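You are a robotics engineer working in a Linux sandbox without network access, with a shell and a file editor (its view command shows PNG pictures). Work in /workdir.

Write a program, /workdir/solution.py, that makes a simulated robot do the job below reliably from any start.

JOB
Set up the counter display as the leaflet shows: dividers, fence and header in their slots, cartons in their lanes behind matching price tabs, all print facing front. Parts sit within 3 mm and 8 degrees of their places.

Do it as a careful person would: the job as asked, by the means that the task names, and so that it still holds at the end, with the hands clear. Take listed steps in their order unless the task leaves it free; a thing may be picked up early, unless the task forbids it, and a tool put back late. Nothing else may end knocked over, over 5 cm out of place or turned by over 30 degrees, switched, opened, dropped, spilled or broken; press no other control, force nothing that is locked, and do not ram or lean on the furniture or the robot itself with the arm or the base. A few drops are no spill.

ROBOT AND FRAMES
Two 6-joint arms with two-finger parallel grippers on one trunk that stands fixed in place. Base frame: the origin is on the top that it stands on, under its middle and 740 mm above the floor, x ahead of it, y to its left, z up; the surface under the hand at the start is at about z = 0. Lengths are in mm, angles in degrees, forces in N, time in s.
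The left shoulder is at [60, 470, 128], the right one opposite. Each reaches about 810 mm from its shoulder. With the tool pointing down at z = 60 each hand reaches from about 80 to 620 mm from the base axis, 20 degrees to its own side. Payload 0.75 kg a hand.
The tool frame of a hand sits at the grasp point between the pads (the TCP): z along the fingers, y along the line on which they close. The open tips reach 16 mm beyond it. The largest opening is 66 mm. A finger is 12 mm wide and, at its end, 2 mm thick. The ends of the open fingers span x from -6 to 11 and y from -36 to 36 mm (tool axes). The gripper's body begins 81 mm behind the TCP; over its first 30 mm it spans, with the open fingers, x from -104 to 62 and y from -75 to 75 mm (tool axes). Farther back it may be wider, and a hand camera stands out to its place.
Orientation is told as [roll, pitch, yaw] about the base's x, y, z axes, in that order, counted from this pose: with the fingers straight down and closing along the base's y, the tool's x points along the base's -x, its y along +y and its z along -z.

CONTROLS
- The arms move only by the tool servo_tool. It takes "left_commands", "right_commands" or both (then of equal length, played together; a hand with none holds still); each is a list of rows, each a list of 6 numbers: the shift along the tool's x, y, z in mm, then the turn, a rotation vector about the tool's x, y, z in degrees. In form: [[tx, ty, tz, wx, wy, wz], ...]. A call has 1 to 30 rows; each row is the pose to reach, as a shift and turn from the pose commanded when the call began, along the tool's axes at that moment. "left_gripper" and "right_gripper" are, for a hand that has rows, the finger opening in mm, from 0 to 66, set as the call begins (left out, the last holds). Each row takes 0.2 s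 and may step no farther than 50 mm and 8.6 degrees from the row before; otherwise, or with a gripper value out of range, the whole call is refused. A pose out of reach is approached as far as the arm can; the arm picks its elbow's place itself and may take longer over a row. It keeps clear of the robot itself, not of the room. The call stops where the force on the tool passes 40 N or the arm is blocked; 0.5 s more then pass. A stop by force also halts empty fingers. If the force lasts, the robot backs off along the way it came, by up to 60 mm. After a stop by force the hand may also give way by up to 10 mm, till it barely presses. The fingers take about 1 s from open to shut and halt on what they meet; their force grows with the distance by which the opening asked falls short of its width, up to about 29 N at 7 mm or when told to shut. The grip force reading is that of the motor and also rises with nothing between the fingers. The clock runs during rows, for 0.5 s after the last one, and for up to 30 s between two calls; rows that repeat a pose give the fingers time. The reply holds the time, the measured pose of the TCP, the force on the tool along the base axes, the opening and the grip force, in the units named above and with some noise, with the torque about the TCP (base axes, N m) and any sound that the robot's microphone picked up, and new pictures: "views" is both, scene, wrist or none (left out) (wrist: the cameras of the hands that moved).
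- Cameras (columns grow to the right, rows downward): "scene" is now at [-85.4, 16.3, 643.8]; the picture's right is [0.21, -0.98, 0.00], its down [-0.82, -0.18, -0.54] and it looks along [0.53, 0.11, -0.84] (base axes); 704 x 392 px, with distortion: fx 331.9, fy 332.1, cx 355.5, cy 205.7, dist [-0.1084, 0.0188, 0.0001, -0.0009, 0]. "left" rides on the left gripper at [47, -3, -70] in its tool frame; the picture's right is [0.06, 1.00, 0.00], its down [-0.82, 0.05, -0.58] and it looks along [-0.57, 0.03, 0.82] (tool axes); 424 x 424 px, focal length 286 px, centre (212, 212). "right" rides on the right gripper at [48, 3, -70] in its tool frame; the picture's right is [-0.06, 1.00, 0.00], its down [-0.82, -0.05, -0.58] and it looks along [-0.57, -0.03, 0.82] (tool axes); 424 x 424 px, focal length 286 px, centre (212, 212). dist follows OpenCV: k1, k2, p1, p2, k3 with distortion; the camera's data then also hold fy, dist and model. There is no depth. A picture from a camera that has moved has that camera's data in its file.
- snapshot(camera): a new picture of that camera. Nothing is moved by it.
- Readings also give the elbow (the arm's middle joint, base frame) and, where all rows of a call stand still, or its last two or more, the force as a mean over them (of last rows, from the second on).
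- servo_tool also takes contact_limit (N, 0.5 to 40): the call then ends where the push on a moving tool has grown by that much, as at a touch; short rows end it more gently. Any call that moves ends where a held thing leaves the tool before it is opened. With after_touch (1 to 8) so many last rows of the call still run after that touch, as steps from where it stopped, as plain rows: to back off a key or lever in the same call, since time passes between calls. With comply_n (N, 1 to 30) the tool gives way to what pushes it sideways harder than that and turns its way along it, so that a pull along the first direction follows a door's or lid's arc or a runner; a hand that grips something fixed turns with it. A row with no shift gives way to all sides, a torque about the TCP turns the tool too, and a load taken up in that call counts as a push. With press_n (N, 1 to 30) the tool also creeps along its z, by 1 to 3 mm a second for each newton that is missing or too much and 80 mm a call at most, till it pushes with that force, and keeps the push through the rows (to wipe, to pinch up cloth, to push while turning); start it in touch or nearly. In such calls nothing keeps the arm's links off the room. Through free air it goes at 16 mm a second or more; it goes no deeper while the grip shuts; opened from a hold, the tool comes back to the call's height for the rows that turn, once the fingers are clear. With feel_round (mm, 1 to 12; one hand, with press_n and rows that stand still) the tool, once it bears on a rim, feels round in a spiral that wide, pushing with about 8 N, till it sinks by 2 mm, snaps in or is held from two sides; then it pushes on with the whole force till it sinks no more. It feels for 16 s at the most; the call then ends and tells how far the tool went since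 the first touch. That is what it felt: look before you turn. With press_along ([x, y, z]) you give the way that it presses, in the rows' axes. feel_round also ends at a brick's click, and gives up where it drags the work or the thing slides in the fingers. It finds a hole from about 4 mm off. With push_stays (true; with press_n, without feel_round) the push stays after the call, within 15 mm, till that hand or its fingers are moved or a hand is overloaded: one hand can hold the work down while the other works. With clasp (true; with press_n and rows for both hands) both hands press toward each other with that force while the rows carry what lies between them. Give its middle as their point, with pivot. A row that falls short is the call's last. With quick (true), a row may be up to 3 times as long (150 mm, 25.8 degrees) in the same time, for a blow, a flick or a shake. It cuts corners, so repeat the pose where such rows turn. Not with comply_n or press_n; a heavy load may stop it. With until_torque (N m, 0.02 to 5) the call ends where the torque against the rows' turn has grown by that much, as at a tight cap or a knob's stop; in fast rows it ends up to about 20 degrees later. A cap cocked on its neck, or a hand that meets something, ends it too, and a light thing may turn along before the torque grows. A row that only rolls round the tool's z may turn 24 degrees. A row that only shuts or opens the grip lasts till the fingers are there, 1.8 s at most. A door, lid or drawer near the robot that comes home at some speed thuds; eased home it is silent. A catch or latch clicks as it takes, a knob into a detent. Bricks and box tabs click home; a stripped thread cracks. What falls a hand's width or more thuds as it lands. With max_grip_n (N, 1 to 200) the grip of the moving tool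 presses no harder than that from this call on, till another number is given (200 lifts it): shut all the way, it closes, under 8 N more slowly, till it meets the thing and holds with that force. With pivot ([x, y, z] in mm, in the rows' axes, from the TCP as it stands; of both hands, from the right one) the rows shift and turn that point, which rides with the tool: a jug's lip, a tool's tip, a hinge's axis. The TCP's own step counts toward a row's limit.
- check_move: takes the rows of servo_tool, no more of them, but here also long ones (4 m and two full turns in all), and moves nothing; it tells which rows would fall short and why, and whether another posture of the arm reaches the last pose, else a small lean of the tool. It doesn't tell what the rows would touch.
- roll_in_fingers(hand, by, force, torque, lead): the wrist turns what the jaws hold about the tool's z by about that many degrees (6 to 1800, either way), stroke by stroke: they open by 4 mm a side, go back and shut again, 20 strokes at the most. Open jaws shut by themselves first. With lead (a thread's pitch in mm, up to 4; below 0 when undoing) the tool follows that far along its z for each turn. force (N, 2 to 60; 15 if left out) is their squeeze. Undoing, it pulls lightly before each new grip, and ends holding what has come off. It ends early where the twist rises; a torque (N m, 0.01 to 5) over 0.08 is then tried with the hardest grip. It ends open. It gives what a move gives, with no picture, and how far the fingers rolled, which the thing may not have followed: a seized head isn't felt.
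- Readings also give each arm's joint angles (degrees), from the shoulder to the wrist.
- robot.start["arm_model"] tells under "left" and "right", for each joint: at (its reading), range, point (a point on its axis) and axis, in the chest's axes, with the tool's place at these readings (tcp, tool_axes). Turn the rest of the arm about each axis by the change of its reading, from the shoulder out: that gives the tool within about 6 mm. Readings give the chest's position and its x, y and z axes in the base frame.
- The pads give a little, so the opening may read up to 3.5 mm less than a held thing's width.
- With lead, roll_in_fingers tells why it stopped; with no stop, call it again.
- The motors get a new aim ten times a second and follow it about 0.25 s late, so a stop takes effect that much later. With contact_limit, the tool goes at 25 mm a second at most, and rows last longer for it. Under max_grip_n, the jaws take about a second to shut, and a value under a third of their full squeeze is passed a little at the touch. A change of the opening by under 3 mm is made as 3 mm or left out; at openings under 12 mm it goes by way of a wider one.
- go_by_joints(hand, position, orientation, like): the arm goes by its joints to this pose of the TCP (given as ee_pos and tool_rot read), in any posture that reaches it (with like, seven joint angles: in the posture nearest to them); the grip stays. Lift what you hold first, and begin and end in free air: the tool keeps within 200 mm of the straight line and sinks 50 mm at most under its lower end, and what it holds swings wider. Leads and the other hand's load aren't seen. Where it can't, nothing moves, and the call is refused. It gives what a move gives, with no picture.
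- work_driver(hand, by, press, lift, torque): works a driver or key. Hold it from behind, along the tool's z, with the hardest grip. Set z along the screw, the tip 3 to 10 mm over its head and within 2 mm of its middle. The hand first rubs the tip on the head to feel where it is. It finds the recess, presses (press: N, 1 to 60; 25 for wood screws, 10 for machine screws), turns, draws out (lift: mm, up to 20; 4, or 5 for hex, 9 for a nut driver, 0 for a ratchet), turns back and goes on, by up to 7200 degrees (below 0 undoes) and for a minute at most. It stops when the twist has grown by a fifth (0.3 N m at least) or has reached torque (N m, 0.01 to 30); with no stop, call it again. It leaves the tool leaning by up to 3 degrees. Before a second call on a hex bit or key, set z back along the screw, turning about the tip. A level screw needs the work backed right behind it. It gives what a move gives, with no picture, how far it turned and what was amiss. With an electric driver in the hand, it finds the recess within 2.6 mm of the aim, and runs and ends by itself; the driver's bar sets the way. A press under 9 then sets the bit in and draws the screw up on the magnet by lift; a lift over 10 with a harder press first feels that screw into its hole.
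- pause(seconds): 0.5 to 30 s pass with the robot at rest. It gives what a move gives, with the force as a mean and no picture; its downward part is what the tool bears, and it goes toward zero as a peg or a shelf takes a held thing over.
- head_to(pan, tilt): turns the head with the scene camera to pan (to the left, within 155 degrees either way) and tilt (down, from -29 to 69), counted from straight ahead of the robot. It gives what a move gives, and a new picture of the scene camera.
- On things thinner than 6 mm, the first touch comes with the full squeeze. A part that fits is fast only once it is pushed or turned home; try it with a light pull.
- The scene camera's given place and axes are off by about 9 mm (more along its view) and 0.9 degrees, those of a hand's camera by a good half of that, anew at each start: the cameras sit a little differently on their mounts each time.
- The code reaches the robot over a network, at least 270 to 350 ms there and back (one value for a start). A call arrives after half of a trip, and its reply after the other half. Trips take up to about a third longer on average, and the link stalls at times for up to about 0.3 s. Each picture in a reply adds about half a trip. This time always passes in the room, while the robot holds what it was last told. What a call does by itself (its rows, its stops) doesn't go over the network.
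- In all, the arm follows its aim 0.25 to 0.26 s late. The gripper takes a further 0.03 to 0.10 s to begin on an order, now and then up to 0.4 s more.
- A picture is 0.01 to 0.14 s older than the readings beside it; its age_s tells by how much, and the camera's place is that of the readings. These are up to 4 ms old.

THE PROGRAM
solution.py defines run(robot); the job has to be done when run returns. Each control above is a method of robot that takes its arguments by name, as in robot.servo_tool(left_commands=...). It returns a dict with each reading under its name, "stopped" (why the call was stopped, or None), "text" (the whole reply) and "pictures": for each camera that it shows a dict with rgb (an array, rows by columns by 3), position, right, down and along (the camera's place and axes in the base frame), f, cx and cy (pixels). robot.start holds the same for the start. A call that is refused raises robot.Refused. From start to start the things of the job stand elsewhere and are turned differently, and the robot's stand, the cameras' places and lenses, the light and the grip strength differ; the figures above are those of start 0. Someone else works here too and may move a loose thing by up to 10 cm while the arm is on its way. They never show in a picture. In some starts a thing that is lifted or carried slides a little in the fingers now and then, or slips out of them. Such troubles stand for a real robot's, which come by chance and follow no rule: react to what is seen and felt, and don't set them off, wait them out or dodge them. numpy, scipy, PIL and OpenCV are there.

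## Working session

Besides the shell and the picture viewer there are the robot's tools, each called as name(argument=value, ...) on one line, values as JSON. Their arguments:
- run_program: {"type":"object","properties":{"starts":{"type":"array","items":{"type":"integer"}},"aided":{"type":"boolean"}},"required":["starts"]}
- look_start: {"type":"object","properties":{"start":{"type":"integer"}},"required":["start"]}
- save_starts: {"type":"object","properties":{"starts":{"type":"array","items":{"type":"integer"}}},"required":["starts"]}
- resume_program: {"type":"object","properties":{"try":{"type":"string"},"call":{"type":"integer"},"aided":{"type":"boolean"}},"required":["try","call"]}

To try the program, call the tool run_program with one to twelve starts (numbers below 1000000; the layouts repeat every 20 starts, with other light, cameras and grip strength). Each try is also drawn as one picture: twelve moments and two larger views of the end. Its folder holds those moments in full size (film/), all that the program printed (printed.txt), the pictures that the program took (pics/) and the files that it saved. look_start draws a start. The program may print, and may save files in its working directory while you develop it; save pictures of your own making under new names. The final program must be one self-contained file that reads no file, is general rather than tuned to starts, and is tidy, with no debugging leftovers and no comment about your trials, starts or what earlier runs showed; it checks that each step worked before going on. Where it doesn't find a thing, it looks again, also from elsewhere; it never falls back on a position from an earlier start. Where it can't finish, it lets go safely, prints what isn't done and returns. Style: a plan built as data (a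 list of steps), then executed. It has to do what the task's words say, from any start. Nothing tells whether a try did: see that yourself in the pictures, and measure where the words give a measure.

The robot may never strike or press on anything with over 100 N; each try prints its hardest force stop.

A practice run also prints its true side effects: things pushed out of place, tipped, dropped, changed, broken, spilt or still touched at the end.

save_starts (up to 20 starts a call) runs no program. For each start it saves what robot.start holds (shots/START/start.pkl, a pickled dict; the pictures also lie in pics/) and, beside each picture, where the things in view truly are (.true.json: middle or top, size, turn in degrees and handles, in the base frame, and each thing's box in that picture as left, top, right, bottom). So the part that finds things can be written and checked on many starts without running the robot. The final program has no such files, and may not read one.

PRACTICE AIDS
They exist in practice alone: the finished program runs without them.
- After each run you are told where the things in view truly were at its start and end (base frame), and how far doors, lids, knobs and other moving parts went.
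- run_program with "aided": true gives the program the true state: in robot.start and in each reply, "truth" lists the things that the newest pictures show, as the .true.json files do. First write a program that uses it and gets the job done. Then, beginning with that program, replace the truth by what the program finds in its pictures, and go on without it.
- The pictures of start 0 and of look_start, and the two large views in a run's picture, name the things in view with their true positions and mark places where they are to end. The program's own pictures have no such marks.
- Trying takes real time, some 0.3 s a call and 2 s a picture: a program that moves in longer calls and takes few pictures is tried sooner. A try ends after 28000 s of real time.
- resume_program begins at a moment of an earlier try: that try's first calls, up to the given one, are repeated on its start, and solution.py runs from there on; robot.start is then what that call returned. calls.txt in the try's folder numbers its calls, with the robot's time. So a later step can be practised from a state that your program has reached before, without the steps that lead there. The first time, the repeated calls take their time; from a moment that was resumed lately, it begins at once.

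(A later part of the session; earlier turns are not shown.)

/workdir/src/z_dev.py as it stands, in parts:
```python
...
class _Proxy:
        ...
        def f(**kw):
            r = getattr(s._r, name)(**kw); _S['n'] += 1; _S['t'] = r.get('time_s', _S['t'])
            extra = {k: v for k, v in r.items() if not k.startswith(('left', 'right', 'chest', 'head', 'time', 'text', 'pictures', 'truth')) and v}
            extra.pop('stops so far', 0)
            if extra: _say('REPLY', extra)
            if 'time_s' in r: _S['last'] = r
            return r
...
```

```bash
cd /workdir/dev && ./tr 17.182 170 | awk -F'[[ ]' '$2>=470 && $2<=700' | grep -v "cam sight\|settle\|glide" | head -90
```

```text
[479 1300s] #209 body inspect divider 0.1 86 moved [-3.5 -10.1 -7.6 7. 0.6 -1.3] at [37.0 -182.8 4.7 4.5 6.5 97.7]
[479 1300s] #210 fallen divider 0.9 5 [384.0 -221.8 21.8] [[0.01, -0.52, 0.8], [1.0, 0.01, -0.0], [-0.0, 0.85, 0.5]]
[479 1300s] #211 body inspect divider 0.9 641 moved [-0.4 -0.2 -0.3 -0.3 -2.5 -0.3] at [35.8 -185.9 3.6 -47.5 -47.3 -80.6]
[479 1300s] faces [[-0.0, 0.49, -0.8], [-1.0, 0.0, 0.0], [0.0, 0.87, 0.4]]
[479 1300s] INSPECTED divider [383.7 -221.8 21.2] [[-0.0, 0.49, -0.8], [-1.0, 0.0, 0.0], [0.0, 0.87, 0.4]]
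[497 1363s] #212 body inspect teal tab 0.1 29 moved [10.1 1.7 -0.2 0.8 -7.1 3.8] at [-95.2 141.5 10.1 0.8 -7.1 3.8]
[497 1363s] #213 fallen teal tab 0.9 6 [244.6 106.6 19.8] [[0.02, 0.28, -0.9], [0.19, 0.94, 0.2], [0.98, -0.19, -0.0]]
[497 1363s] #214 body inspect teal tab 0.8 264 moved [0.1 0.5 -0.3 0.6 1.4 0.8] at [-103.6 143.1 2.2 22.6 90.8 4.6]
[497 1363s] faces [[0.0, -0.3, 0.9], [0.2, 0.94, 0.2], [-0.98, 0.19, 0.0]]
[497 1363s] INSPECTED teal tab [244.3 107.2 19.8] [[0.0, -0.3, 0.9], [0.2, 0.94, 0.2], [-0.98, 0.19, 0.0]]
[497 1363s] SETBACK no way to grip the fallen teal tab
[501 1380s] #215 body tray_in tray 0.7 320 moved [0.0 -0.1 0. 0. 0. 0.0] at [348.0 -35.9 17.6 0. 0. 0.0]
[501 1380s] FORGET divider [383.7 -221.8 21.2] survey
[501 1380s] #216 body add divider 0.2 13 moved [0.0 5.2 -0. -0. 0. 3.2] at [25.8 -180.9 12.4 -0. -0. 99.2]
[511 1409s] #217 body inspect divider 0.1 91 moved [-3.9 -10.5 -7.4 6.9 1.7 -1.3] at [36.8 -183.1 4.9 3.6 7.2 97.7]
[511 1409s] #218 fallen divider 0.9 5 [384.0 -221.7 21.8] [[-0.01, 0.47, -0.8], [1.0, 0.01, -0.0], [0.0, -0.88, -0.4]]
[511 1409s] #219 body inspect divider 0.9 637 moved [0.4 -0.2 0.2 0.1 0.8 0.6] at [35.8 -185.8 3.6 90.1 90.1 -53.]
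[511 1409s] faces [[-0.0, 0.49, -0.8], [-1.0, 0.0, 0.0], [0.0, 0.87, 0.4]]
[511 1409s] INSPECTED divider [383.8 -221.7 21.2] [[-0.0, 0.49, -0.8], [-1.0, 0.0, 0.0], [0.0, 0.87, 0.4]]
[511 1409s] SETBACK no way to grip the fallen teal tab
[515 1424s] #220 body tray_in tray 0.7 321 moved [0.0 -0.0 0. 0. 0. 0.0] at [348.0 -35.9 17.6 0. 0. 0.0]
[515 1424s] FORGET divider [383.8 -221.7 21.2] survey
[515 1424s] #221 body add divider 0.2 16 moved [-0.0 4.3 -0. -0. -0. 3.0] at [26.8 -180.9 12.4 -0. -0. 99.0]
[515 1424s] FORGET teal tab [244.3 107.2 19.8] survey
[525 1453s] #222 body inspect divider 0.1 90 moved [-3.8 -9.8 -7.1 6.8 2.0 -1.3] at [37.1 -183.1 5.3 3.3 7.3 97.6]
[525 1453s] #223 fallen divider 0.9 5 [384.0 -221.7 21.9] [[-0.01, -0.48, 0.8], [-1.0, 0.0, -0.0], [0.0, -0.88, -0.4]]
[525 1453s] #224 body inspect divider 0.9 644 moved [-0.4 0.3 0.1 -0.2 -0.7 -0.4] at [35.7 -185.7 3.8 90.1 -90.0 52.9]
[525 1453s] faces [[0.0, -0.49, 0.8], [1.0, -0.0, -0.0], [0.0, 0.87, 0.4]]
[525 1453s] INSPECTED divider [383.7 -221.6 21.4] [[0.0, -0.49, 0.8], [1.0, -0.0, -0.0], [0.0, 0.87, 0.4]]
[543 1516s] #225 body inspect teal tab 0.1 21 moved [3.9 6.9 -4.0 -0.5 -0.5 -7.1] at [-113.6 145.8 6.3 -0.5 -0.5 -7.1]
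[543 1516s] #226 fallen teal tab 0.9 6 [244.2 107.1 19.9] [[0.01, -0.31, 0.9], [-0.21, -0.93, -0.3], [0.98, -0.19, -0.0]]
[543 1516s] #227 body inspect teal tab 0.7 253 moved [-0.1 -0.1 0.0 0.4 0.6 -0.9] at [-103.6 143.1 2.2 -124.3 30.8 -120.5]
[543 1516s] faces [[0.0, -0.3, 0.9], [0.2, 0.94, 0.2], [-0.98, 0.19, 0.0]]
[543 1516s] INSPECTED teal tab [244.3 107.3 19.8] [[0.0, -0.3, 0.9], [0.2, 0.94, 0.2], [-0.98, 0.19, 0.0]]
[548 1540s] #228 body locate teal tab 0.7 100 moved [-0.0 0.0 -0.6 0.1 -0.8 -0.0] at [-103.6 143.4 1.6 4.4 -88.0 -22.5]
[553 1553s] PICKED teal tab right 37.2 True
[554 1559s] HELD OUT right 37.2
[556 1565s] #229 body locate teal tab 0.5 42 moved [4.1 -2.0 -2.2 -0.1 0.2 -0.2] at [-110.7 30.1 188.4 -27.1 -27.0 -87.5]
[556 1565s] faces [[-0.01, -0.82, 0.5], [1.0, -0.01, 0.0], [0.0, 0.57, 0.8]]
[556 1565s] LEG teal tab ('left', 'final', 32, 'yaw -90 tilt -10') cpu 127
[558 1571s] #230 body locate teal tab 0.6 31 moved [0.8 -2.0 0.1 0.6 0.4 0.1] at [-112.8 29.5 188.9 -26.2 -27.1 -87.2]
[560 1574s] #231 body locate teal tab 0.8 81 moved [0.1 1.2 -0.3 0.1 -1.3 -0.1] at [-111.6 29.2 188.8 -27.1 -28.2 -87.1]
[566 1587s] PICKED teal tab left 1.9 False
[570 1603s] #232 body tray_in tray 0.7 325 moved [0.1 -0.0 0. 0. 0. 0.0] at [348.0 -35.9 17.6 0. 0. 0.]
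[570 1603s] FORGET divider [383.7 -221.6 21.4] survey
[570 1603s] #233 body add divider 0.2 14 moved [-0.3 4.9 -0. -0. -0. 3.3] at [26.2 -181.2 12.4 -0. -0. 99.3]
[575 1619s] #236 body fit_thin teal tab 0.5 45 moved [0.3 -0.0 -1.7 -0.2 0.2 -0.0] at [-103.4 0.9 34.2 0.3 -0.2 0.3]
[575 1619s] #237 body fit_thin teal tab 0.5 46 moved [0.4 -0.0 -1.9 -0.2 0.3 -0.0] at [-103.4 1.1 34.4 0.4 -0.2 0.3]
[578 1635s] feel left [-0.0 -0.2 0.1 -0.1 -0.1 -0.2] F [-0.5 1.1 1.4]
[580 1635s] #240 body fit_thin teal tab 0.5 38 moved [0.8 0.1 -1.4 -0.2 -0.3 -0.1] at [-103.4 0.8 22.5 -0.7 0.0 0.0]
[580 1635s] #241 body fit_thin teal tab 0.5 37 moved [0.9 0.1 -1.4 -0.2 -0.3 -0.1] at [-103.4 0.9 22.6 -0.6 0. 0.0]
[583 1639s] #244 body tray_in tray 0.7 320 moved [0.1 0. 0. -0. -0. -0.0] at [348.1 -35.8 17.6 -0. -0. -0.0]
[583 1639s] #245 body fit_thin teal tab 0.5 31 moved [0.3 0.0 -0.5 -0.1 0.4 -0.1] at [-103.4 0.4 16.9 -0.2 0.2 0.2]
[583 1639s] #246 body fit_thin teal tab 0.5 30 moved [0.2 0.0 -0.4 -0.1 0.2 -0.1] at [-103.4 0.2 16.8 -0.4 0.2 0.2]
[586 1644s] #248 body tray_in tray 0.7 318 moved [0.0 0.1 0. 0. -0. 0.0] at [348.1 -35.7 17.6 0. -0. 0.0]
[587 1644s] #250 body fit_thin teal tab 0.4 51 moved [2. -0.5 -0.1 0.4 -1.3 -0.3] at [-101.3 -0.5 15.8 0.4 -1.3 -0.3]
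[587 1644s] #251 body fit_thin teal tab 0.3 37 moved [1.0 -0.1 0.4 -0.2 2.0 -0.0] at [-102.2 -0.1 16.4 -0.2 2.0 -0.0]
[587 1644s] SETBACK the teal tab could not be made out in its place
[593 1663s] #252 body tray_in tray 0.7 323 moved [-0.1 -0.1 -0. 0. 0. -0.] at [348.0 -35.9 17.6 0. 0. 0.0]
[608 1714s] #253 body inspect teal tab 0.6 148 moved [0.4 -0.3 1.0 0.1 1.7 -0.2] at [-102.8 -0.3 17.0 0.1 1.7 -0.2]
[608 1714s] faces [[-1.0, 0.0, 0.0], [-0.0, -1.0, -0.0], [0.03, -0.0, 1.0]]
[608 1714s] INSPECTED teal tab [245.3 -36.1 33.6] [[-1.0, 0.0, 0.0], [-0.0, -1.0, 0.0], [0.0, 0.0, 1.0]]
[619 1748s] #254 body inspect divider 0.1 89 moved [-2.5 -10.1 -6.3 7. -2.1 -1.4] at [36.3 -182.1 6.0 6.9 4.4 97.7]
[619 1748s] #255 fallen divider 0.9 5 [384.4 -221.6 22.5] [[0.01, -0.46, 0.8], [1.0, 0.01, -0.0], [-0.0, 0.89, 0.4]]
[619 1748s] #256 body inspect divider 0.9 694 moved [0.0 -0.9 0.0 -0.0 1.3 -0.4] at [35.2 -185.8 4.9 -47.4 -47.5 -80.6]
[619 1748s] faces [[0.0, 0.48, -0.8], [-1.0, -0.0, -0.0], [-0.0, 0.87, 0.4]]
[619 1748s] INSPECTED divider [383.5 -221.6 22.5] [[0.0, 0.48, -0.8], [-1.0, -0.0, -0.0], [-0.0, 0.87, 0.4]]
[619 1748s] LEG teal tab ('right', 'final', 31, 'yaw -90 tilt -0') cpu 138
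[621 1757s] #257 body locate teal tab 0.1 9 moved [5.8 4.1 -0.0 0.0 0.4 -12.0] at [-108.7 -4.4 15.9 -0.6 0.0 167.6]
[621 1757s] SETBACK the teal tab is not where it was
[625 1768s] #258 body tray_in tray 0.7 322 moved [-0.1 -0.1 -0. 0. 0. 0.] at [348.0 -35.9 17.6 0. 0. 0.0]
[625 1768s] FORGET divider [383.5 -221.6 22.5] survey
[625 1768s] #259 body add divider 0.2 14 moved [-0.2 5.1 -0. -0. -0. 3.3] at [25.7 -181.2 12.4 -0. -0. 99.2]
[640 1818s] #260 body inspect teal tab 0.6 153 moved [-0.0 0.3 0.8 0.2 -1.9 0.0] at [-102.8 -0.7 16.8 3.0 0.4 179.7]
[640 1818s] faces [[-1.0, 0.0, 0.0], [-0.0, -1.0, 0.0], [0.03, 0.0, 1.0]]
[640 1818s] INSPECTED teal tab [245.3 -36.5 33.6] [[-1.0, 0.0, 0.0], [-0.0, -1.0, 0.0], [0.0, 0.0, 1.0]]
[651 1852s] #261 body inspect divider 0.1 88 moved [-2.0 -10.4 -7.6 5.5 2.3 -2.8] at [36.3 -181.6 4.7 2.0 6.4 96.3]
[651 1852s] #262 fallen divider 0.9 5 [382.5 -221.7 22.7] [[-0.01, -0.49, 0.8], [-1.0, 0.0, -0.0], [0.0, -0.87, -0.4]]
[651 1852s] #263 body inspect divider 0.9 688 moved [-0.1 -1.1 -0.0 -0.0 0.5 -0.3] at [35.3 -185.8 5.0 90.0 -89.9 53.1]
[651 1852s] faces [[-0.0, -0.48, 0.8], [1.0, 0.0, 0.0], [-0.0, 0.88, 0.4]]
[651 1852s] INSPECTED divider [383.6 -221.6 22.6] [[-0.0, -0.48, 0.8], [1.0, 0.0, 0.0], [-0.0, 0.88, 0.4]]
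[651 1852s] LEG teal tab ('right', 'final', 31, 'yaw -90 tilt -0') cpu 145
[653 1860s] #264 body locate teal tab 0.6 31 moved [-0.0 -1.0 -0.0 0.0 -0.3 0.5] at [-102.7 0.3 15.9 -0.6 -0.0 -179.7]
[655 1863s] #265 body locate teal tab 0.5 43 moved [-0.5 0.3 -0.0 0.0 0. 0.4] at [-102.1 -0.0 15.8 -0.6 -0.1 -179.3]
[661 1875s] PICKED teal tab right 1.9 False
[667 1892s] #268 body fit_thin teal tab 0.5 35 moved [0.5 0.1 -0.8 0.0 -0.5 -0.0] at [-102.5 -1.5 36.3 -0.7 -0.2 -0.1]
[667 1892s] #269 body fit_thin teal tab 0.6 38 moved [0.5 0.1 -0.8 0.0 -0.5 -0.0] at [-102.5 -1.4 36.3 -0.7 -0.2 -0.1]
[670 1909s] feel right [0.2 0.4 -0.2 0.1 0.0 0.2] F [-1.2 0.1 0.1]
[672 1909s] #272 body fit_thin teal tab 0.4 21 moved [0.2 0. -0.0 0.0 1.2 -0.0] at [-103.4 -0.5 20.4 1.1 0.2 0.1]
[672 1909s] #273 body fit_thin teal tab 0.4 23 moved [0.3 0. -0.0 0.0 1.8 -0.0] at [-103.4 -0.2 20.4 1.7 0.2 0.1]
```

```bash
cd /workdir/dev && python hit.py 17.182:227,253 c=6 s=2 crop=60 2>&1 | tail -3; cat hit.py | head -40
```

```text
from fits import *
def drawhit(v,bodies,wanted,s=2,step=4,crop=None):
    E=v.edges(bodies,wanted,step); where,merit=v.steps(E,2)
    tot=(merit*np.exp(-0.5*(where/0.6)**2)).sum(1)
    im=cv2.resize(np.clip((v.image.clip(0)/255.)**0.75*255*np.where(v.free,1,0.6)[...,None],0,255).astype(np.uint8),None,fx=s,fy=s,interpolation=cv2.INTER_CUBIC)
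    for u,t in zip(E.pixels,tot): cv2.circle(im,tuple((((u+0.5)*s-0.5)*8).round().astype(int)),9,(0,255,0) if t>0.25 else (255,0,255),-1,cv2.LINE_AA,3)
    if len(E.pixels):
        c=((E.pixels.min(0)+E.pixels.max(0))/2*s).astype(int); h=crop or 424
        c=np.clip(c,h//2,np.array(im.shape[1::-1])-h//2); im=im[c[1]-h//2:c[1]+h//2,c[0]-h//2:c[0]+h//2]
    return im,(tot>0.25).mean() if len(tot) else 0
if __name__=='__main__':
    opts=dict(a.split('=') for a in sys.argv[1:] if '=' in a); ims=[];labs=[]
    for a in [a for a in sys.argv[1:] if '=' not in a]:
        r,ks=a.split(':')
        for k in ks.split(','):
            d,views,bodies,tg=load_fit(r,int(k.rstrip('ab')))
            for v in (views[:1] if k[-1]=='a' else views[1:] if k[-1]=='b' else views):
                im,sh=drawhit(v,bodies,tg,float(opts.get('s',2)),float(opts.get('step',4)),int(opts.get('crop',424))); ims.append(im); labs.append(f"{r} #{k} {d['tag']} {sh:.2f}")
    sheet(ims,'f',int(opts.get('c',4)),1,labs)
```

```bash
cd /workdir/dev && python hit.py 17.182:227,229,253 c=6 s=3 crop=260 step=30 2>&1 | tail -3
```

```text
(no output)
```

View /workdir/pics/f.png

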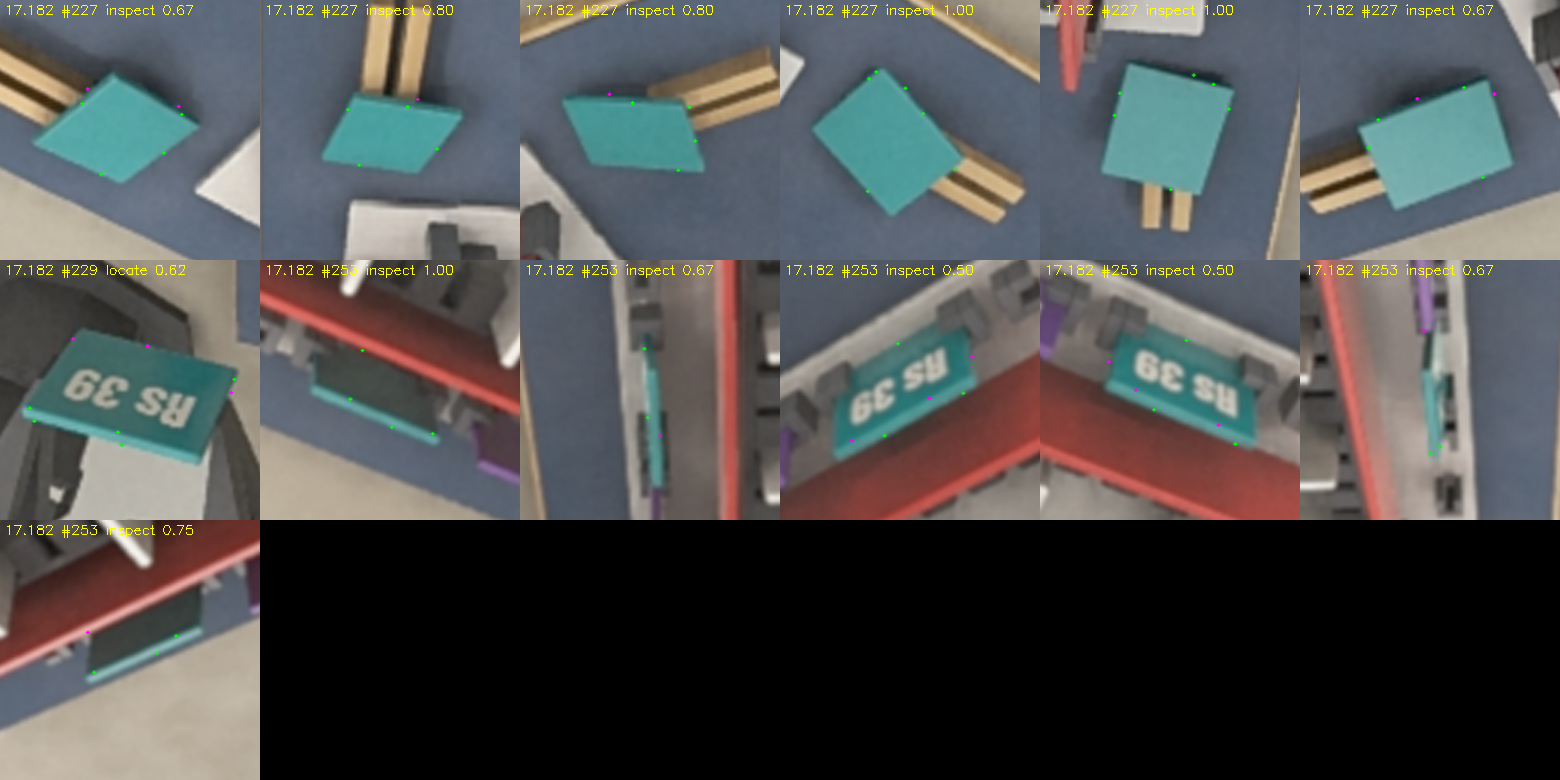

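```bash
cd /workdir/dev && for s in 180 181 182 183 192 193; do echo == $s; ./tr 17.$s 130 | grep "DROP\|SLID\|no way\|PLACED\|met some\|reach\|no view" | cut -c1-100 | awk '{k=$3" "$4" "$5" "$6; if (k!=p) print; p=k}' | grep -v "PLACED [0-3] "; done; cat dryflat.py
```

```text
== 180
[46 109s] DROP divider [329.9 -105.8 99.2]
[254 621s] DROP fence [217.4 -101.4 109.4]
[350 891s] PLACED 4 fence [0.3 -0.0 -2.9 -0.1 0.7 -0.1]
[367 934s] DROP purple tab [197.8 105.0 89.0]
[475 1233s] PLACED 5 purple tab [0.7 -0.0 0.7 -2.0 0.0 -0.1]
[491 1275s] DROP teal tab [207.3 161.0 99.6]
[583 1541s] PLACED 6 teal tab [0.4 -0.0 0.4 -1.4 -1.0 0.1]
[599 1585s] DROP orange tab [221.2 217.9 107.3]
[629 1688s] SLID left [-8 -48 0]
[656 1790s] SLID left [8 -72 0]
[682 1886s] SLID left [0 -64 0]
[785 2206s] PLACED 7 orange tab [-0.4 -0.1 0.0 -1.5 -3.6 1.2]
== 181
[134 300s] DROP divider [387.8 -249.1 115.6]
[150 339s] SETBACK no way to grip the fallen divider
[170 405s] DROP fence [279.7 -147.7 105.0]
[252 632s] PLACED 4 fence [0.8 -0.6 -1.2 -1. -1.2 -0.2]
[280 712s] DROP purple tab [251.9 46.8 91.4]
[355 919s] PLACED 5 purple tab [0.0 0.1 1. -0.3 -0.7 1.1]
[382 997s] DROP teal tab [262.2 95.6 97.2]
[424 1132s] SLID left [-8 0 0]
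[688 2004s] DROP orange tab [280.1 105.9 94.6]
[857 2520s] SETBACK no way to grip the fallen orange tab
== 182
[76 183s] DROP divider [384.8 -222.1 87.7]
[163 396s] SETBACK no way to grip the fallen divider
[246 661s] DROP fence [275.0 -198.3 104.8]
[323 864s] PLACED 4 fence [0. -0.1 -1.8 -0.1 0.3 0.0]
[350 943s] DROP purple tab [252.7 57.8 89.6]
[436 1179s] PLACED 5 purple tab [0.0 -0.4 1.2 0.9 0.0 0.7]
[463 1258s] DROP teal tab [259.7 107.5 97.5]
[497 1363s] SETBACK no way to grip the fallen teal tab
[679 1917s] PLACED 6 teal tab [-0.3 0.0 0.6 1. 0.1 0.0]
[708 2005s] DROP orange tab [280.0 156.5 99.9]
[748 2139s] SLID left [0 -24 0]
[784 2261s] SLID left [0 -8 0]
[896 2593s] PLACED 7 orange tab [0.1 -0.5 0.2 -0.0 -1.1 0.4]
== 183
[143 334s] DROP divider [395.1 -345.9 111.9]
[167 400s] SETBACK the right hand met something on its way down
[168 402s] SETBACK the right arm stopped: right hand out of reach, approached as far as the arm can
[188 462s] SETBACK the right hand met something on its way down
[189 464s] SETBACK the right arm stopped: right hand out of reach, approached as far as the arm can
[195 484s] SETBACK the right hand met something on its way down
[196 486s] SETBACK the right arm stopped: right hand out of reach, approached as far as the arm can
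[216 548s] SETBACK the right hand met something on its way down
[217 551s] SETBACK the right arm stopped: right hand out of reach, approached as far as the arm can
[237 610s] SETBACK the right hand met something on its way down
[238 612s] SETBACK the right arm stopped: right hand out of reach, approached as far as the arm can
[262 690s] SLID right [-8 0 0]
[287 769s] SLID right [-24 0 0]
[315 840s] DROP fence [275.9 -190.6 110.3]
[373 985s] PLACED 4 fence [0.9 2.7 0.0 -0.2 -1.3 0.0]
[390 1041s] DROP purple tab [275.3 6.0 84.0]
[473 1284s] PLACED 5 purple tab [0.3 -0. 0.7 -1.8 0.1 0.2]
[488 1325s] DROP teal tab [278.1 136.4 116.3]
[595 1698s] SETBACK a place is out of the left arm's reach
[642 1849s] DROP orange tab [289.8 116.9 91.5]
[771 2214s] PLACED 7 orange tab [-1.3 0.1 0.8 0.6 0.1 -1.2]
== 192
[59 144s] DROP divider [369.9 -83.3 86.7]
[260 644s] DROP fence [276.3 -191.3 106.0]
[313 766s] PLACED 4 fence [0.4 2. -0.6 -0.0 0.2 0.0]
[329 808s] DROP purple tab [245.6 46.4 93.3]
[373 945s] SLID left [0 8 0]
[650 1846s] DROP teal tab [253.3 81.1 87.9]
[760 2173s] PLACED 6 teal tab [0.7 0.1 0.7 -0.6 1.3 -1.1]
[807 2318s] DROP orange tab [252.9 173.5 99.8]
[967 2766s] PLACED 7 orange tab [1.0 -0.0 0.0 -0.8 0.6 -0.7]
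== 193
[140 319s] DROP divider [383.6 -155.5 115.2]
[230 540s] DROP fence [268.2 -205.2 98.4]
[303 737s] PLACED 4 fence [0.6 -1.0 -2.4 0.4 -0.0 -0.1]
[318 776s] DROP purple tab [263.4 73.4 92.8]
[384 944s] PLACED 5 purple tab [-0.4 -0.5 0.6 -1.3 0.0 0.1]
[399 983s] DROP teal tab [275.2 97.8 90.4]
[429 1081s] SLID left [-24 16 0]
[487 1250s] SLID left [0 8 0]
[535 1409s] SLID left [0 16 0]
[559 1489s] SLID left [0 8 0]
[615 1660s] DROP orange tab [289.8 206.6 99.3]
[698 1881s] PLACED 7 orange tab [-0.2 -0.2 0.6 0.3 -0.4 0.3]
from dry import *
import dry
rng=np.random.default_rng(int(sys.argv[1]))
L['name_faces']=lambda part,*a: setattr(part,'pose',part.pose@turn('x',180*rng.integers(2)))
L['colour_masks']=lambda *a: None
wrap(Workshop,'slide',lambda w,p,a,t,way: (print(' | slide',a.side[0],way[:2],end=''),setattr(w,'width',0)))
for trial in range(int(sys.argv[2])):
    s=int(rng.choice([0,13,3,12])); W=dry.W=make(s); W.rows=0; W.ready=True; t=time.time(); LOG.clear()
    for a in W.arms: a.send([shift(260, -420 * a.inward, 240) @ DOWN])
    n=int(rng.choice([3,3,4,5,6,7]))
    for st in PLAN[:n]:
        p=W.lying_about(st.kind)[-1]; p.pose=W.pose_of(st); p.rack=None; W.accept(p,st)
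    st=PLAN[n]; p=W.lying_about(st.kind)[-1]; a,b=p.pose[:3,3],W.pose_of(st)[:3,3]; p.rack=None; yaw0=p.pose
    for k in range(2000):
        spot=a+rng.uniform(0,1)*(b-a)+rng.normal(0,15+k/20,3)
        p.pose=up(W.resting(p,spot,turn('z',rng.normal(0,15+k/20))@turn_of(yaw0)@turn('y',rng.choice([90,-90]))),0.1)
        if clearance(apply(p.pose,p.shell),W.obstacles(p),5)>0 and min(space_between(p,o) for o in W.things() if o not in (p,W.table,W.board))>0: break
    print('\nL%d'%s,p.kind.name[:4],six(inv(W.tray.pose)@p.pose)[:3].round(),end='')
    for k in range(5):
        if st in W.placed: break
        try: W.advance(st)
        except Setback as e: print(' !',e,end=''); W.recover(e)
    print(' ->','ok' if st in W.placed else 'FAILED','aa %.0f %.0fs'%(min(LOG),time.time()-t),end='')
```

```bash
cd /workdir/dev && args=""; for s in 180 181 182 183 192 193; do ks=$(./tr 17.$s 130 | awk '/ fallen /&&/#/{match($0,/#[0-9]+/); k[$5" "$6]=substr($0,RSTART+1,RLENGTH-1); last=substr($0,RSTART+1,RLENGTH-1); nm=$5} /SLID|no way to grip|met some/{if(nm!=pn){printf "%sa,", last; pn=nm}}' | sed 's/,$//'); args="$args 17.$s:$ks"; done; echo $args; python hit.py $args c=4 s=1 crop=380 step=12
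```

```text
17.180:250a 17.181:87a,181a,283a 17.182:91a,213a,218a,298a 17.183:87a 17.192:151a 17.193:182aTraceback (most recent call last):
  File "/workdir/dev/hit.py", line 19, in <module>
    sheet(ims,'f',int(opts.get('c',4)),1,labs)
    ~~~~~^^^^^^^^^^^^^^^^^^^^^^^^^^^^^^^^^^^^^
  File "/workdir/dev/util.py", line 8, in sheet
    cv2.imwrite('/workdir/pics/' + name + '.png', np.vstack([np.hstack(ims[k:k + cols]) for k in range(0, len(ims), cols)])[:, :, ::-1])
                                                             ~~~~~~~~~^^^^^^^^^^^^^^^^^
    return _nx.concatenate(arrs, 1, dtype=dtype, casting=casting)
           ~~~~~~~~~~~~~~~^^^^^^^^^^^^^^^^^^^^^^^^^^^^^^^^^^^^^^^
ValueError: all the input array dimensions except for the concatenation axis must match exactly, but along dimension 0, the array at index 0 has size 380 and the array at index 2 has size 424
```

View /workdir/pics/f.png

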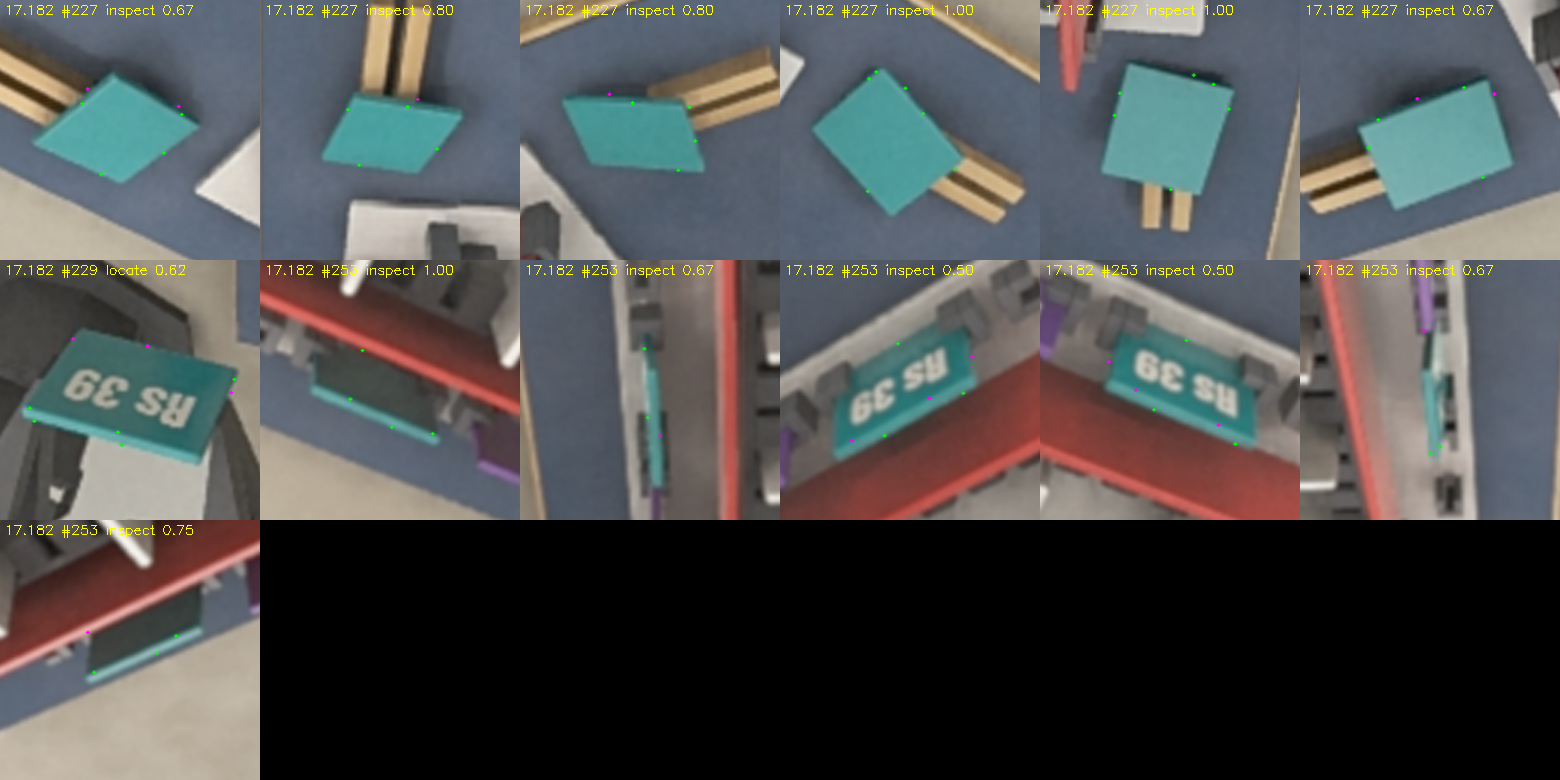

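```bash
cd /workdir/dev && python hit.py 17.180:250a 17.181:87a,181a,283a 17.182:91a,213a,298a 17.183:87a 17.192:151a 17.193:182a c=4 s=1 crop=424 step=12 && python -c "
import cv2; im=cv2.imread('/workdir/pics/f.png'); cv2.imwrite('/workdir/pics/f.png',cv2.resize(im,None,fx=0.85,fy=0.85,interpolation=cv2.INTER_AREA))"
```

```text
(no output)
```

View /workdir/pics/f.png

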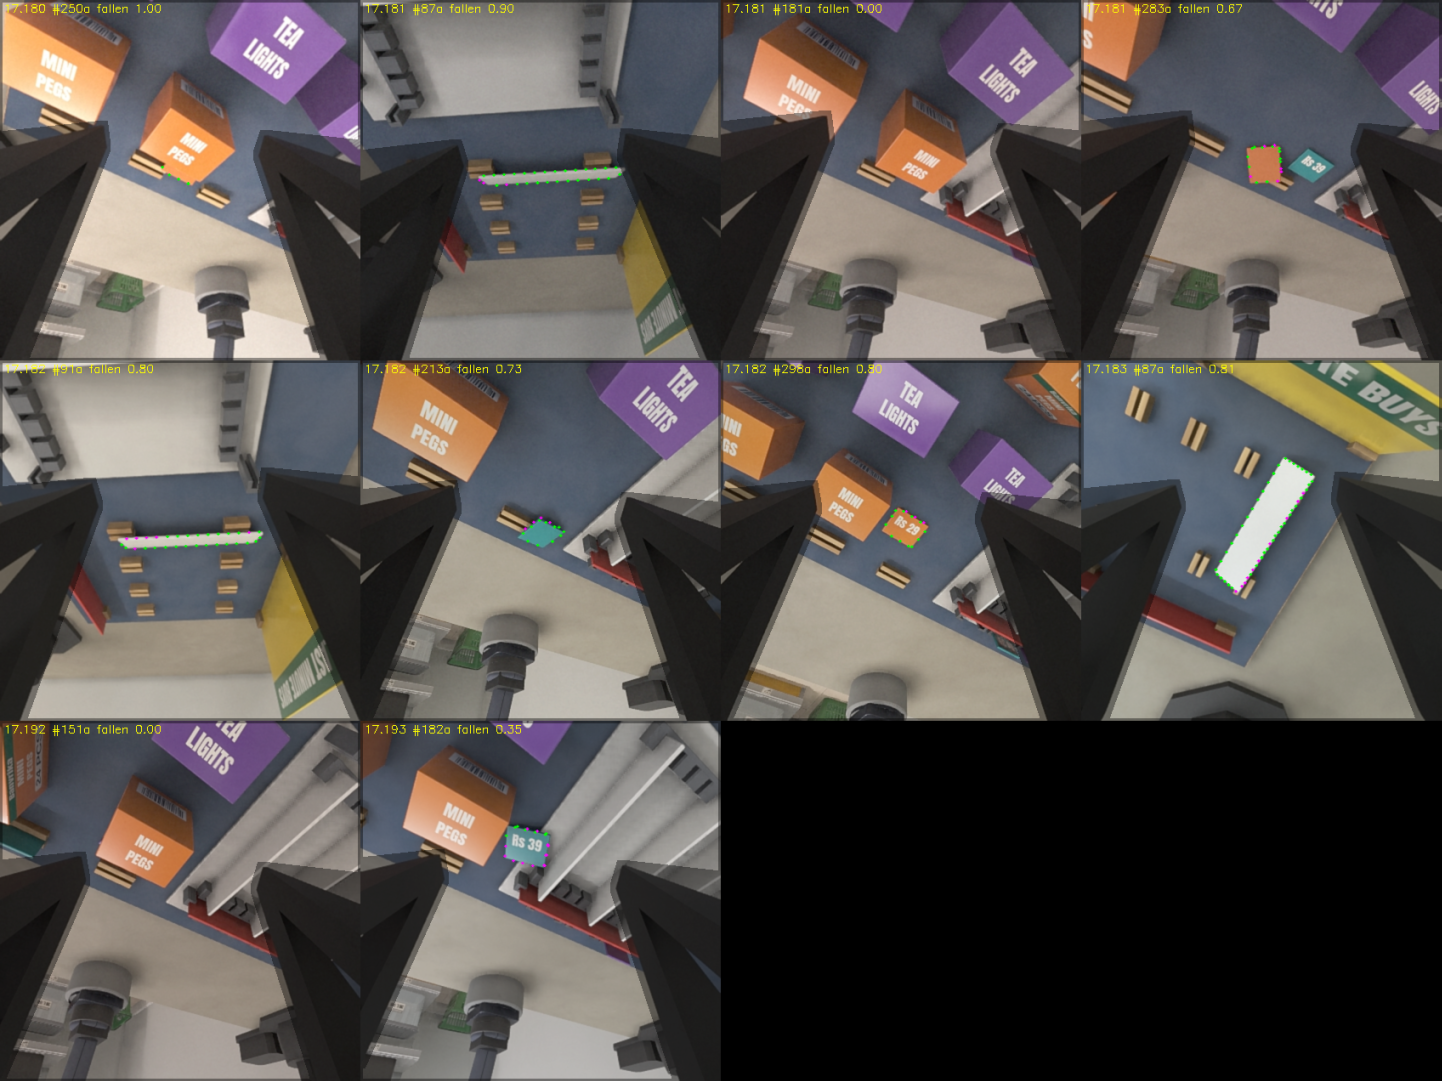

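```bash
cd /workdir/dev && ./tr 17.183 150 | awk -F'[[ ]' '$2>=520 && $2<=600' | grep -v "cam sight\|tray_in\|divider" | head -32; grep -n "^\[55[01] " ../runs/017_start183/trace.txt | cut -c1-200
```

```text
[525 1436s] #191 body inspect teal tab 0.1 24 moved [6.3 -3.5 -7.1 1.2 -1.5 -22.0] at [-114.8 206.9 3.2 1.4 -1.3 -2.0]
[525 1436s] #192 fallen teal tab 0.9 6 [247.8 169.6 14.1] [[0.02, 0.01, -1.0], [-0.86, 0.51, -0.0], [0.51, 0.86, 0.0]]
[525 1436s] #193 body inspect teal tab 0.7 239 moved [0.2 0.5 0.1 1.0 1.1 0.7] at [-112.8 211.8 -3.7 -45.4 81.5 45.7]
[525 1436s] faces [[0.0, -0.0, 1.0], [-0.85, 0.52, 0.0], [-0.52, -0.85, 0.0]]
[525 1436s] INSPECTED teal tab [247.4 169.9 13.5] [[0.0, 0.0, 1.0], [-0.85, 0.52, 0.0], [-0.52, -0.85, 0.0]]
[527 1444s] #194 body locate teal tab 0.9 103 moved [-0.6 0.0 -0.3 0.0 -0.3 0.1] at [-113.2 211.3 -4.4 45.8 -81.6 45.5]
[529 1448s] settle left [-0.3 -0.6 0.2 -0.0 -0.2 -0.1]
[530 1450s] glide left [0.1 -1.6 4.5 -0.3 -0.1 0.0] F [-1.3 4.1 20.4]
[532 1461s] glide left [0.3 0.3 -1.2 0.0 -0.1 0.3] F [-0.1 -0.2 -3.4]
[532 1461s] PICKED teal tab left 37.4 True
[533 1466s] HELD OUT left 37.4
[535 1471s] #195 body locate teal tab 0.4 29 moved [1.2 -0.8 -2.6 1.2 -1.7 -3.1] at [-117.0 45.8 182.7 24.4 -30.9 64.9]
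[535 1471s] faces [[0.32, 0.73, 0.6], [0.93, -0.37, -0.0], [0.19, 0.58, -0.8]]
[538 1490s] HELD OUT left 37.4
[538 1490s] LEG teal tab ('right', 'final', 30, 'yaw 90 tilt -0') cpu 93
[541 1501s] #196 body locate teal tab 0.9 30 moved [1.1 -0.4 -2.4 -1.1 -1.0 -2.5] at [-121.1 44.2 185.0 33.9 -24.5 102.9]
[543 1508s] #197 body locate teal tab 0.9 52 moved [1.0 -0.2 -0.4 -0.3 -0.6 -0.4] at [-121.1 45.4 185.2 34.3 -25.1 102.3]
[549 1518s] settle right [-0.5 0.1 -0.1 -0.1 0.0 -0.1]
[550 1521s] SETBACK the fingers did not close on the teal tab
[557 1550s] HELD OUT left 37.1
[559 1555s] #200 body locate teal tab 0.3 13 moved [-5.6 0.0 -8.7 -0.0 -8.5 -3.1] at [-123.0 41.1 170.3 27.9 -37.1 62.5]
[559 1555s] SETBACK the teal tab is not where it was
[563 1573s] HELD OUT left 37.1
[565 1578s] #202 body locate teal tab 0.2 19 moved [-4.5 -0.5 -10.7 -0.4 -7.5 -0.6] at [-123.4 43.7 169.7 33.4 -34.2 83.6]
[565 1578s] SETBACK the teal tab is not where it was
[570 1601s] HELD OUT left 37.1
[572 1607s] #204 body locate teal tab 0.3 36 moved [-8.1 -0.8 -2.2 2.2 3.7 -3.7] at [-121.5 35.6 177.5 31.9 -18.6 103.4]
[572 1607s] SETBACK the teal tab is not where it was
[577 1631s] HELD OUT left 37.1
[579 1636s] #206 body locate teal tab 0.2 10 moved [-4.3 0.7 -11.2 0.7 -4.9 -0.3] at [-124.0 43.7 167.6 25.9 -34.8 65.7]
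[579 1636s] SETBACK the teal tab is not where it was
[583 1654s] HELD OUT left 37.1
375:[550 1521s]   gap right (0, 200) 0.0 25.7
376:[550 1521s] SETBACK the fingers did not close on the teal tab
377:[551 1523s]   gap right (12.0,) 12.2 0.1
```

```bash
cd /workdir/dev && python hit.py 17.183:195,196,197,200 c=4 s=1 crop=424 step=6; grep -h "gap .* (0, 200)" ../runs/01[5-7]_*/trace.txt | awk '{printf "%.1f\n",$(NF-1)}' | sort -n | uniq -c | tr '\n' ';'; for s in 180 181 182 183 192 193; do ./tr 17.$s 150 | grep -A8 "HELD OUT" | grep "locate\|PICKED" | cut -c1-90 ; done | grep -B2 "PICKED" | grep -v "^--" | awk '{$1="";$2="";print}' | head -0
```

```text
      5 0.0;     16 1.7;     76 1.8;     99 1.9;     72 2.0;     10 2.1;      4 2.2;      1 2.3;
```

View /workdir/pics/f.png

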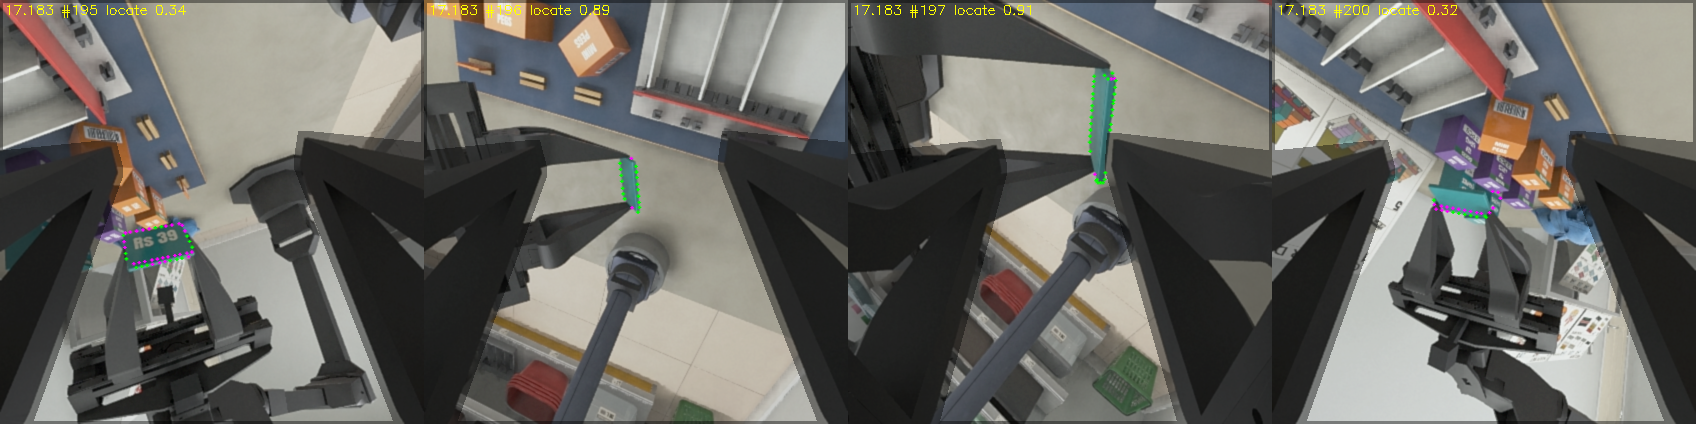

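```bash
cd /workdir/dev && grep -B7 "gap .* (0, 200) 0.0" ../runs/01[5-7]_*/trace.txt | cut -c9-190 | grep -v "cam sight"
```

```text
015_start143/trace.txt-[112 265s]   #67 body tray_in tray 0.81 360 moved [-0.1   0.03 -0.    0.   -0.   -0.  ] at [335.9  -54.02  17.6    0.    -0.     0.  ]
015_start143/trace.txt-[112 265s]   #68 body add divider 0.32 18 moved [-3.72  4.97 -0.   -0.   -0.   -2.75] at [  22.2  -130.19   12.4    -0.     -0.     90.25]
015_start143/trace.txt-[112 265s] LEG divider ('right', 'final', 0, 'yaw -90 tilt -0') cpu 30
015_start143/trace.txt-[114 271s]   #69 body locate divider 0.51 115 moved [12.07  5.84 -0.   -0.01  9.12 -0.35] at [  28.09 -142.24   12.4     7.18   -7.14   89.69]
015_start143/trace.txt-[116 273s]   #70 body locate divider 0.40 71 moved [-2.44 -0.01 -0.01 -0.   -0.07  0.02] at [  28.09 -139.83   12.77    7.13   -7.09   89.71]
015_start143/trace.txt-[117 276s]   gap right (19,) 18.5 0.1
015_start143/trace.txt-[121 282s]   settle right [ 0.24  0.14  0.02  0.12 -0.08 -0.23]
015_start143/trace.txt:[122 283s]   gap right (0, 200) 0.0 19.1

015_start143/trace.txt-[136 317s]   #77 body tray_in tray 0.81 361 moved [-0.12  0.04 -0.    0.   -0.   -0.01] at [335.88 -54.02  17.6    0.    -0.    -0.01]
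015_start143/trace.txt-[136 317s]   #78 body add divider 0.34 19 moved [-3.75  5.09 -0.   -0.    0.   -2.66] at [  22.08 -130.22   12.4    -0.     -0.     90.33]
015_start143/trace.txt-[136 317s] LEG divider ('right', 'final', 0, 'yaw -90 tilt -0') cpu 37
015_start143/trace.txt-[138 322s]   #79 body locate divider 0.51 114 moved [11.91  5.77 -0.   -0.01  9.01 -0.43] at [  27.92 -142.1    12.4     7.1    -7.05   89.71]
015_start143/trace.txt-[140 325s]   #80 body locate divider 0.41 72 moved [-2.39 -0.   -0.01 -0.   -0.07  0.  ] at [  27.93 -139.73   12.76    7.05   -6.99   89.71]
015_start143/trace.txt-[141 327s]   gap right (19,) 19.0 0.0
015_start143/trace.txt-[145 334s]   settle right [-0.11 -0.38  0.33  0.13 -0.09 -0.02]
015_start143/trace.txt:[146 335s]   gap right (0, 200) 0.0 18.8

015_start143/trace.txt-[160 368s]   #87 body tray_in tray 0.81 365 moved [-0.11  0.03 -0.    0.   -0.   -0.01] at [335.89 -54.02  17.6    0.    -0.    -0.  ]
015_start143/trace.txt-[160 368s]   #88 body add divider 0.32 18 moved [-3.73  4.57 -0.   -0.    0.   -2.64] at [  22.6  -130.19   12.4    -0.     -0.     90.36]
015_start143/trace.txt-[160 368s] LEG divider ('right', 'final', 0, 'yaw -90 tilt -0') cpu 44
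015_start143/trace.txt-[162 374s]   #89 body locate divider 0.51 114 moved [12.05  5.59 -0.   -0.01  9.27 -0.47] at [  28.27 -142.21   12.4     7.31   -7.25   89.67]
015_start143/trace.txt-[164 376s]   #90 body locate divider 0.40 71 moved [-2.51 -0.   -0.02 -0.   -0.07  0.  ] at [  28.28 -139.73   12.79    7.25   -7.19   89.68]
015_start143/trace.txt-[165 378s]   gap right (19,) 18.9 0.1
015_start143/trace.txt-[167 382s]   settle right [-0.06 -0.28  0.16 -0.25 -0.39 -0.11]
015_start143/trace.txt:[168 384s]   gap right (0, 200) 0.0 19.0

015_start143/trace.txt-[182 417s]   #97 body tray_in tray 0.83 370 moved [-0.13  0.05 -0.    0.   -0.   -0.01] at [335.86 -54.    17.6    0.    -0.    -0.  ]
015_start143/trace.txt-[182 417s]   #98 body add divider 0.32 18 moved [-3.72  4.97 -0.   -0.    0.   -2.65] at [  22.21 -130.19   12.4    -0.     -0.     90.34]
015_start143/trace.txt-[182 417s] LEG divider ('right', 'final', 0, 'yaw -90 tilt -0') cpu 50
015_start143/trace.txt-[184 423s]   #99 body locate divider 0.51 115 moved [11.88  5.78 -0.   -0.01  9.29 -0.43] at [  28.06 -142.04   12.4     7.32   -7.26   89.69]
015_start143/trace.txt-[186 425s]   #100 body locate divider 0.40 71 moved [-2.23 -0.   -0.01 -0.   -0.06 -0.  ] at [  28.06 -139.84   12.74    7.27   -7.21   89.69]
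015_start143/trace.txt-[187 427s]   gap right (19,) 19.0 0.0
015_start143/trace.txt-[190 432s]   settle right [ 0.18  0.59  0.16  0.16 -0.2   0.19]
015_start143/trace.txt:[191 434s]   gap right (0, 200) 0.0 18.9

017_start183/trace.txt-[535 1471s]   faces [[0.32, 0.73, 0.6], [0.93, -0.37, -0.05], [0.19, 0.58, -0.8]]
017_start183/trace.txt-[538 1490s] HELD OUT left 37.4
017_start183/trace.txt-[538 1490s] LEG teal tab ('right', 'final', 30, 'yaw 90 tilt -0') cpu 93
017_start183/trace.txt-[541 1501s]   #196 body locate teal tab 0.97 30 moved [ 1.12 -0.46 -2.45 -1.19 -1.04 -2.53] at [-121.11   44.28  185.03   33.98  -24.58  102.98]
017_start183/trace.txt-[543 1508s]   #197 body locate teal tab 0.95 52 moved [ 1.06 -0.26 -0.45 -0.3  -0.6  -0.42] at [-121.19   45.43  185.29   34.37  -25.1   102.35]
017_start183/trace.txt-[544 1510s]   gap right (19,) 18.9 0.1
017_start183/trace.txt-[549 1518s]   settle right [-0.51  0.14 -0.17 -0.15  0.09 -0.12]
017_start183/trace.txt:[550 1521s]   gap right (0, 200) 0.0 25.7
```

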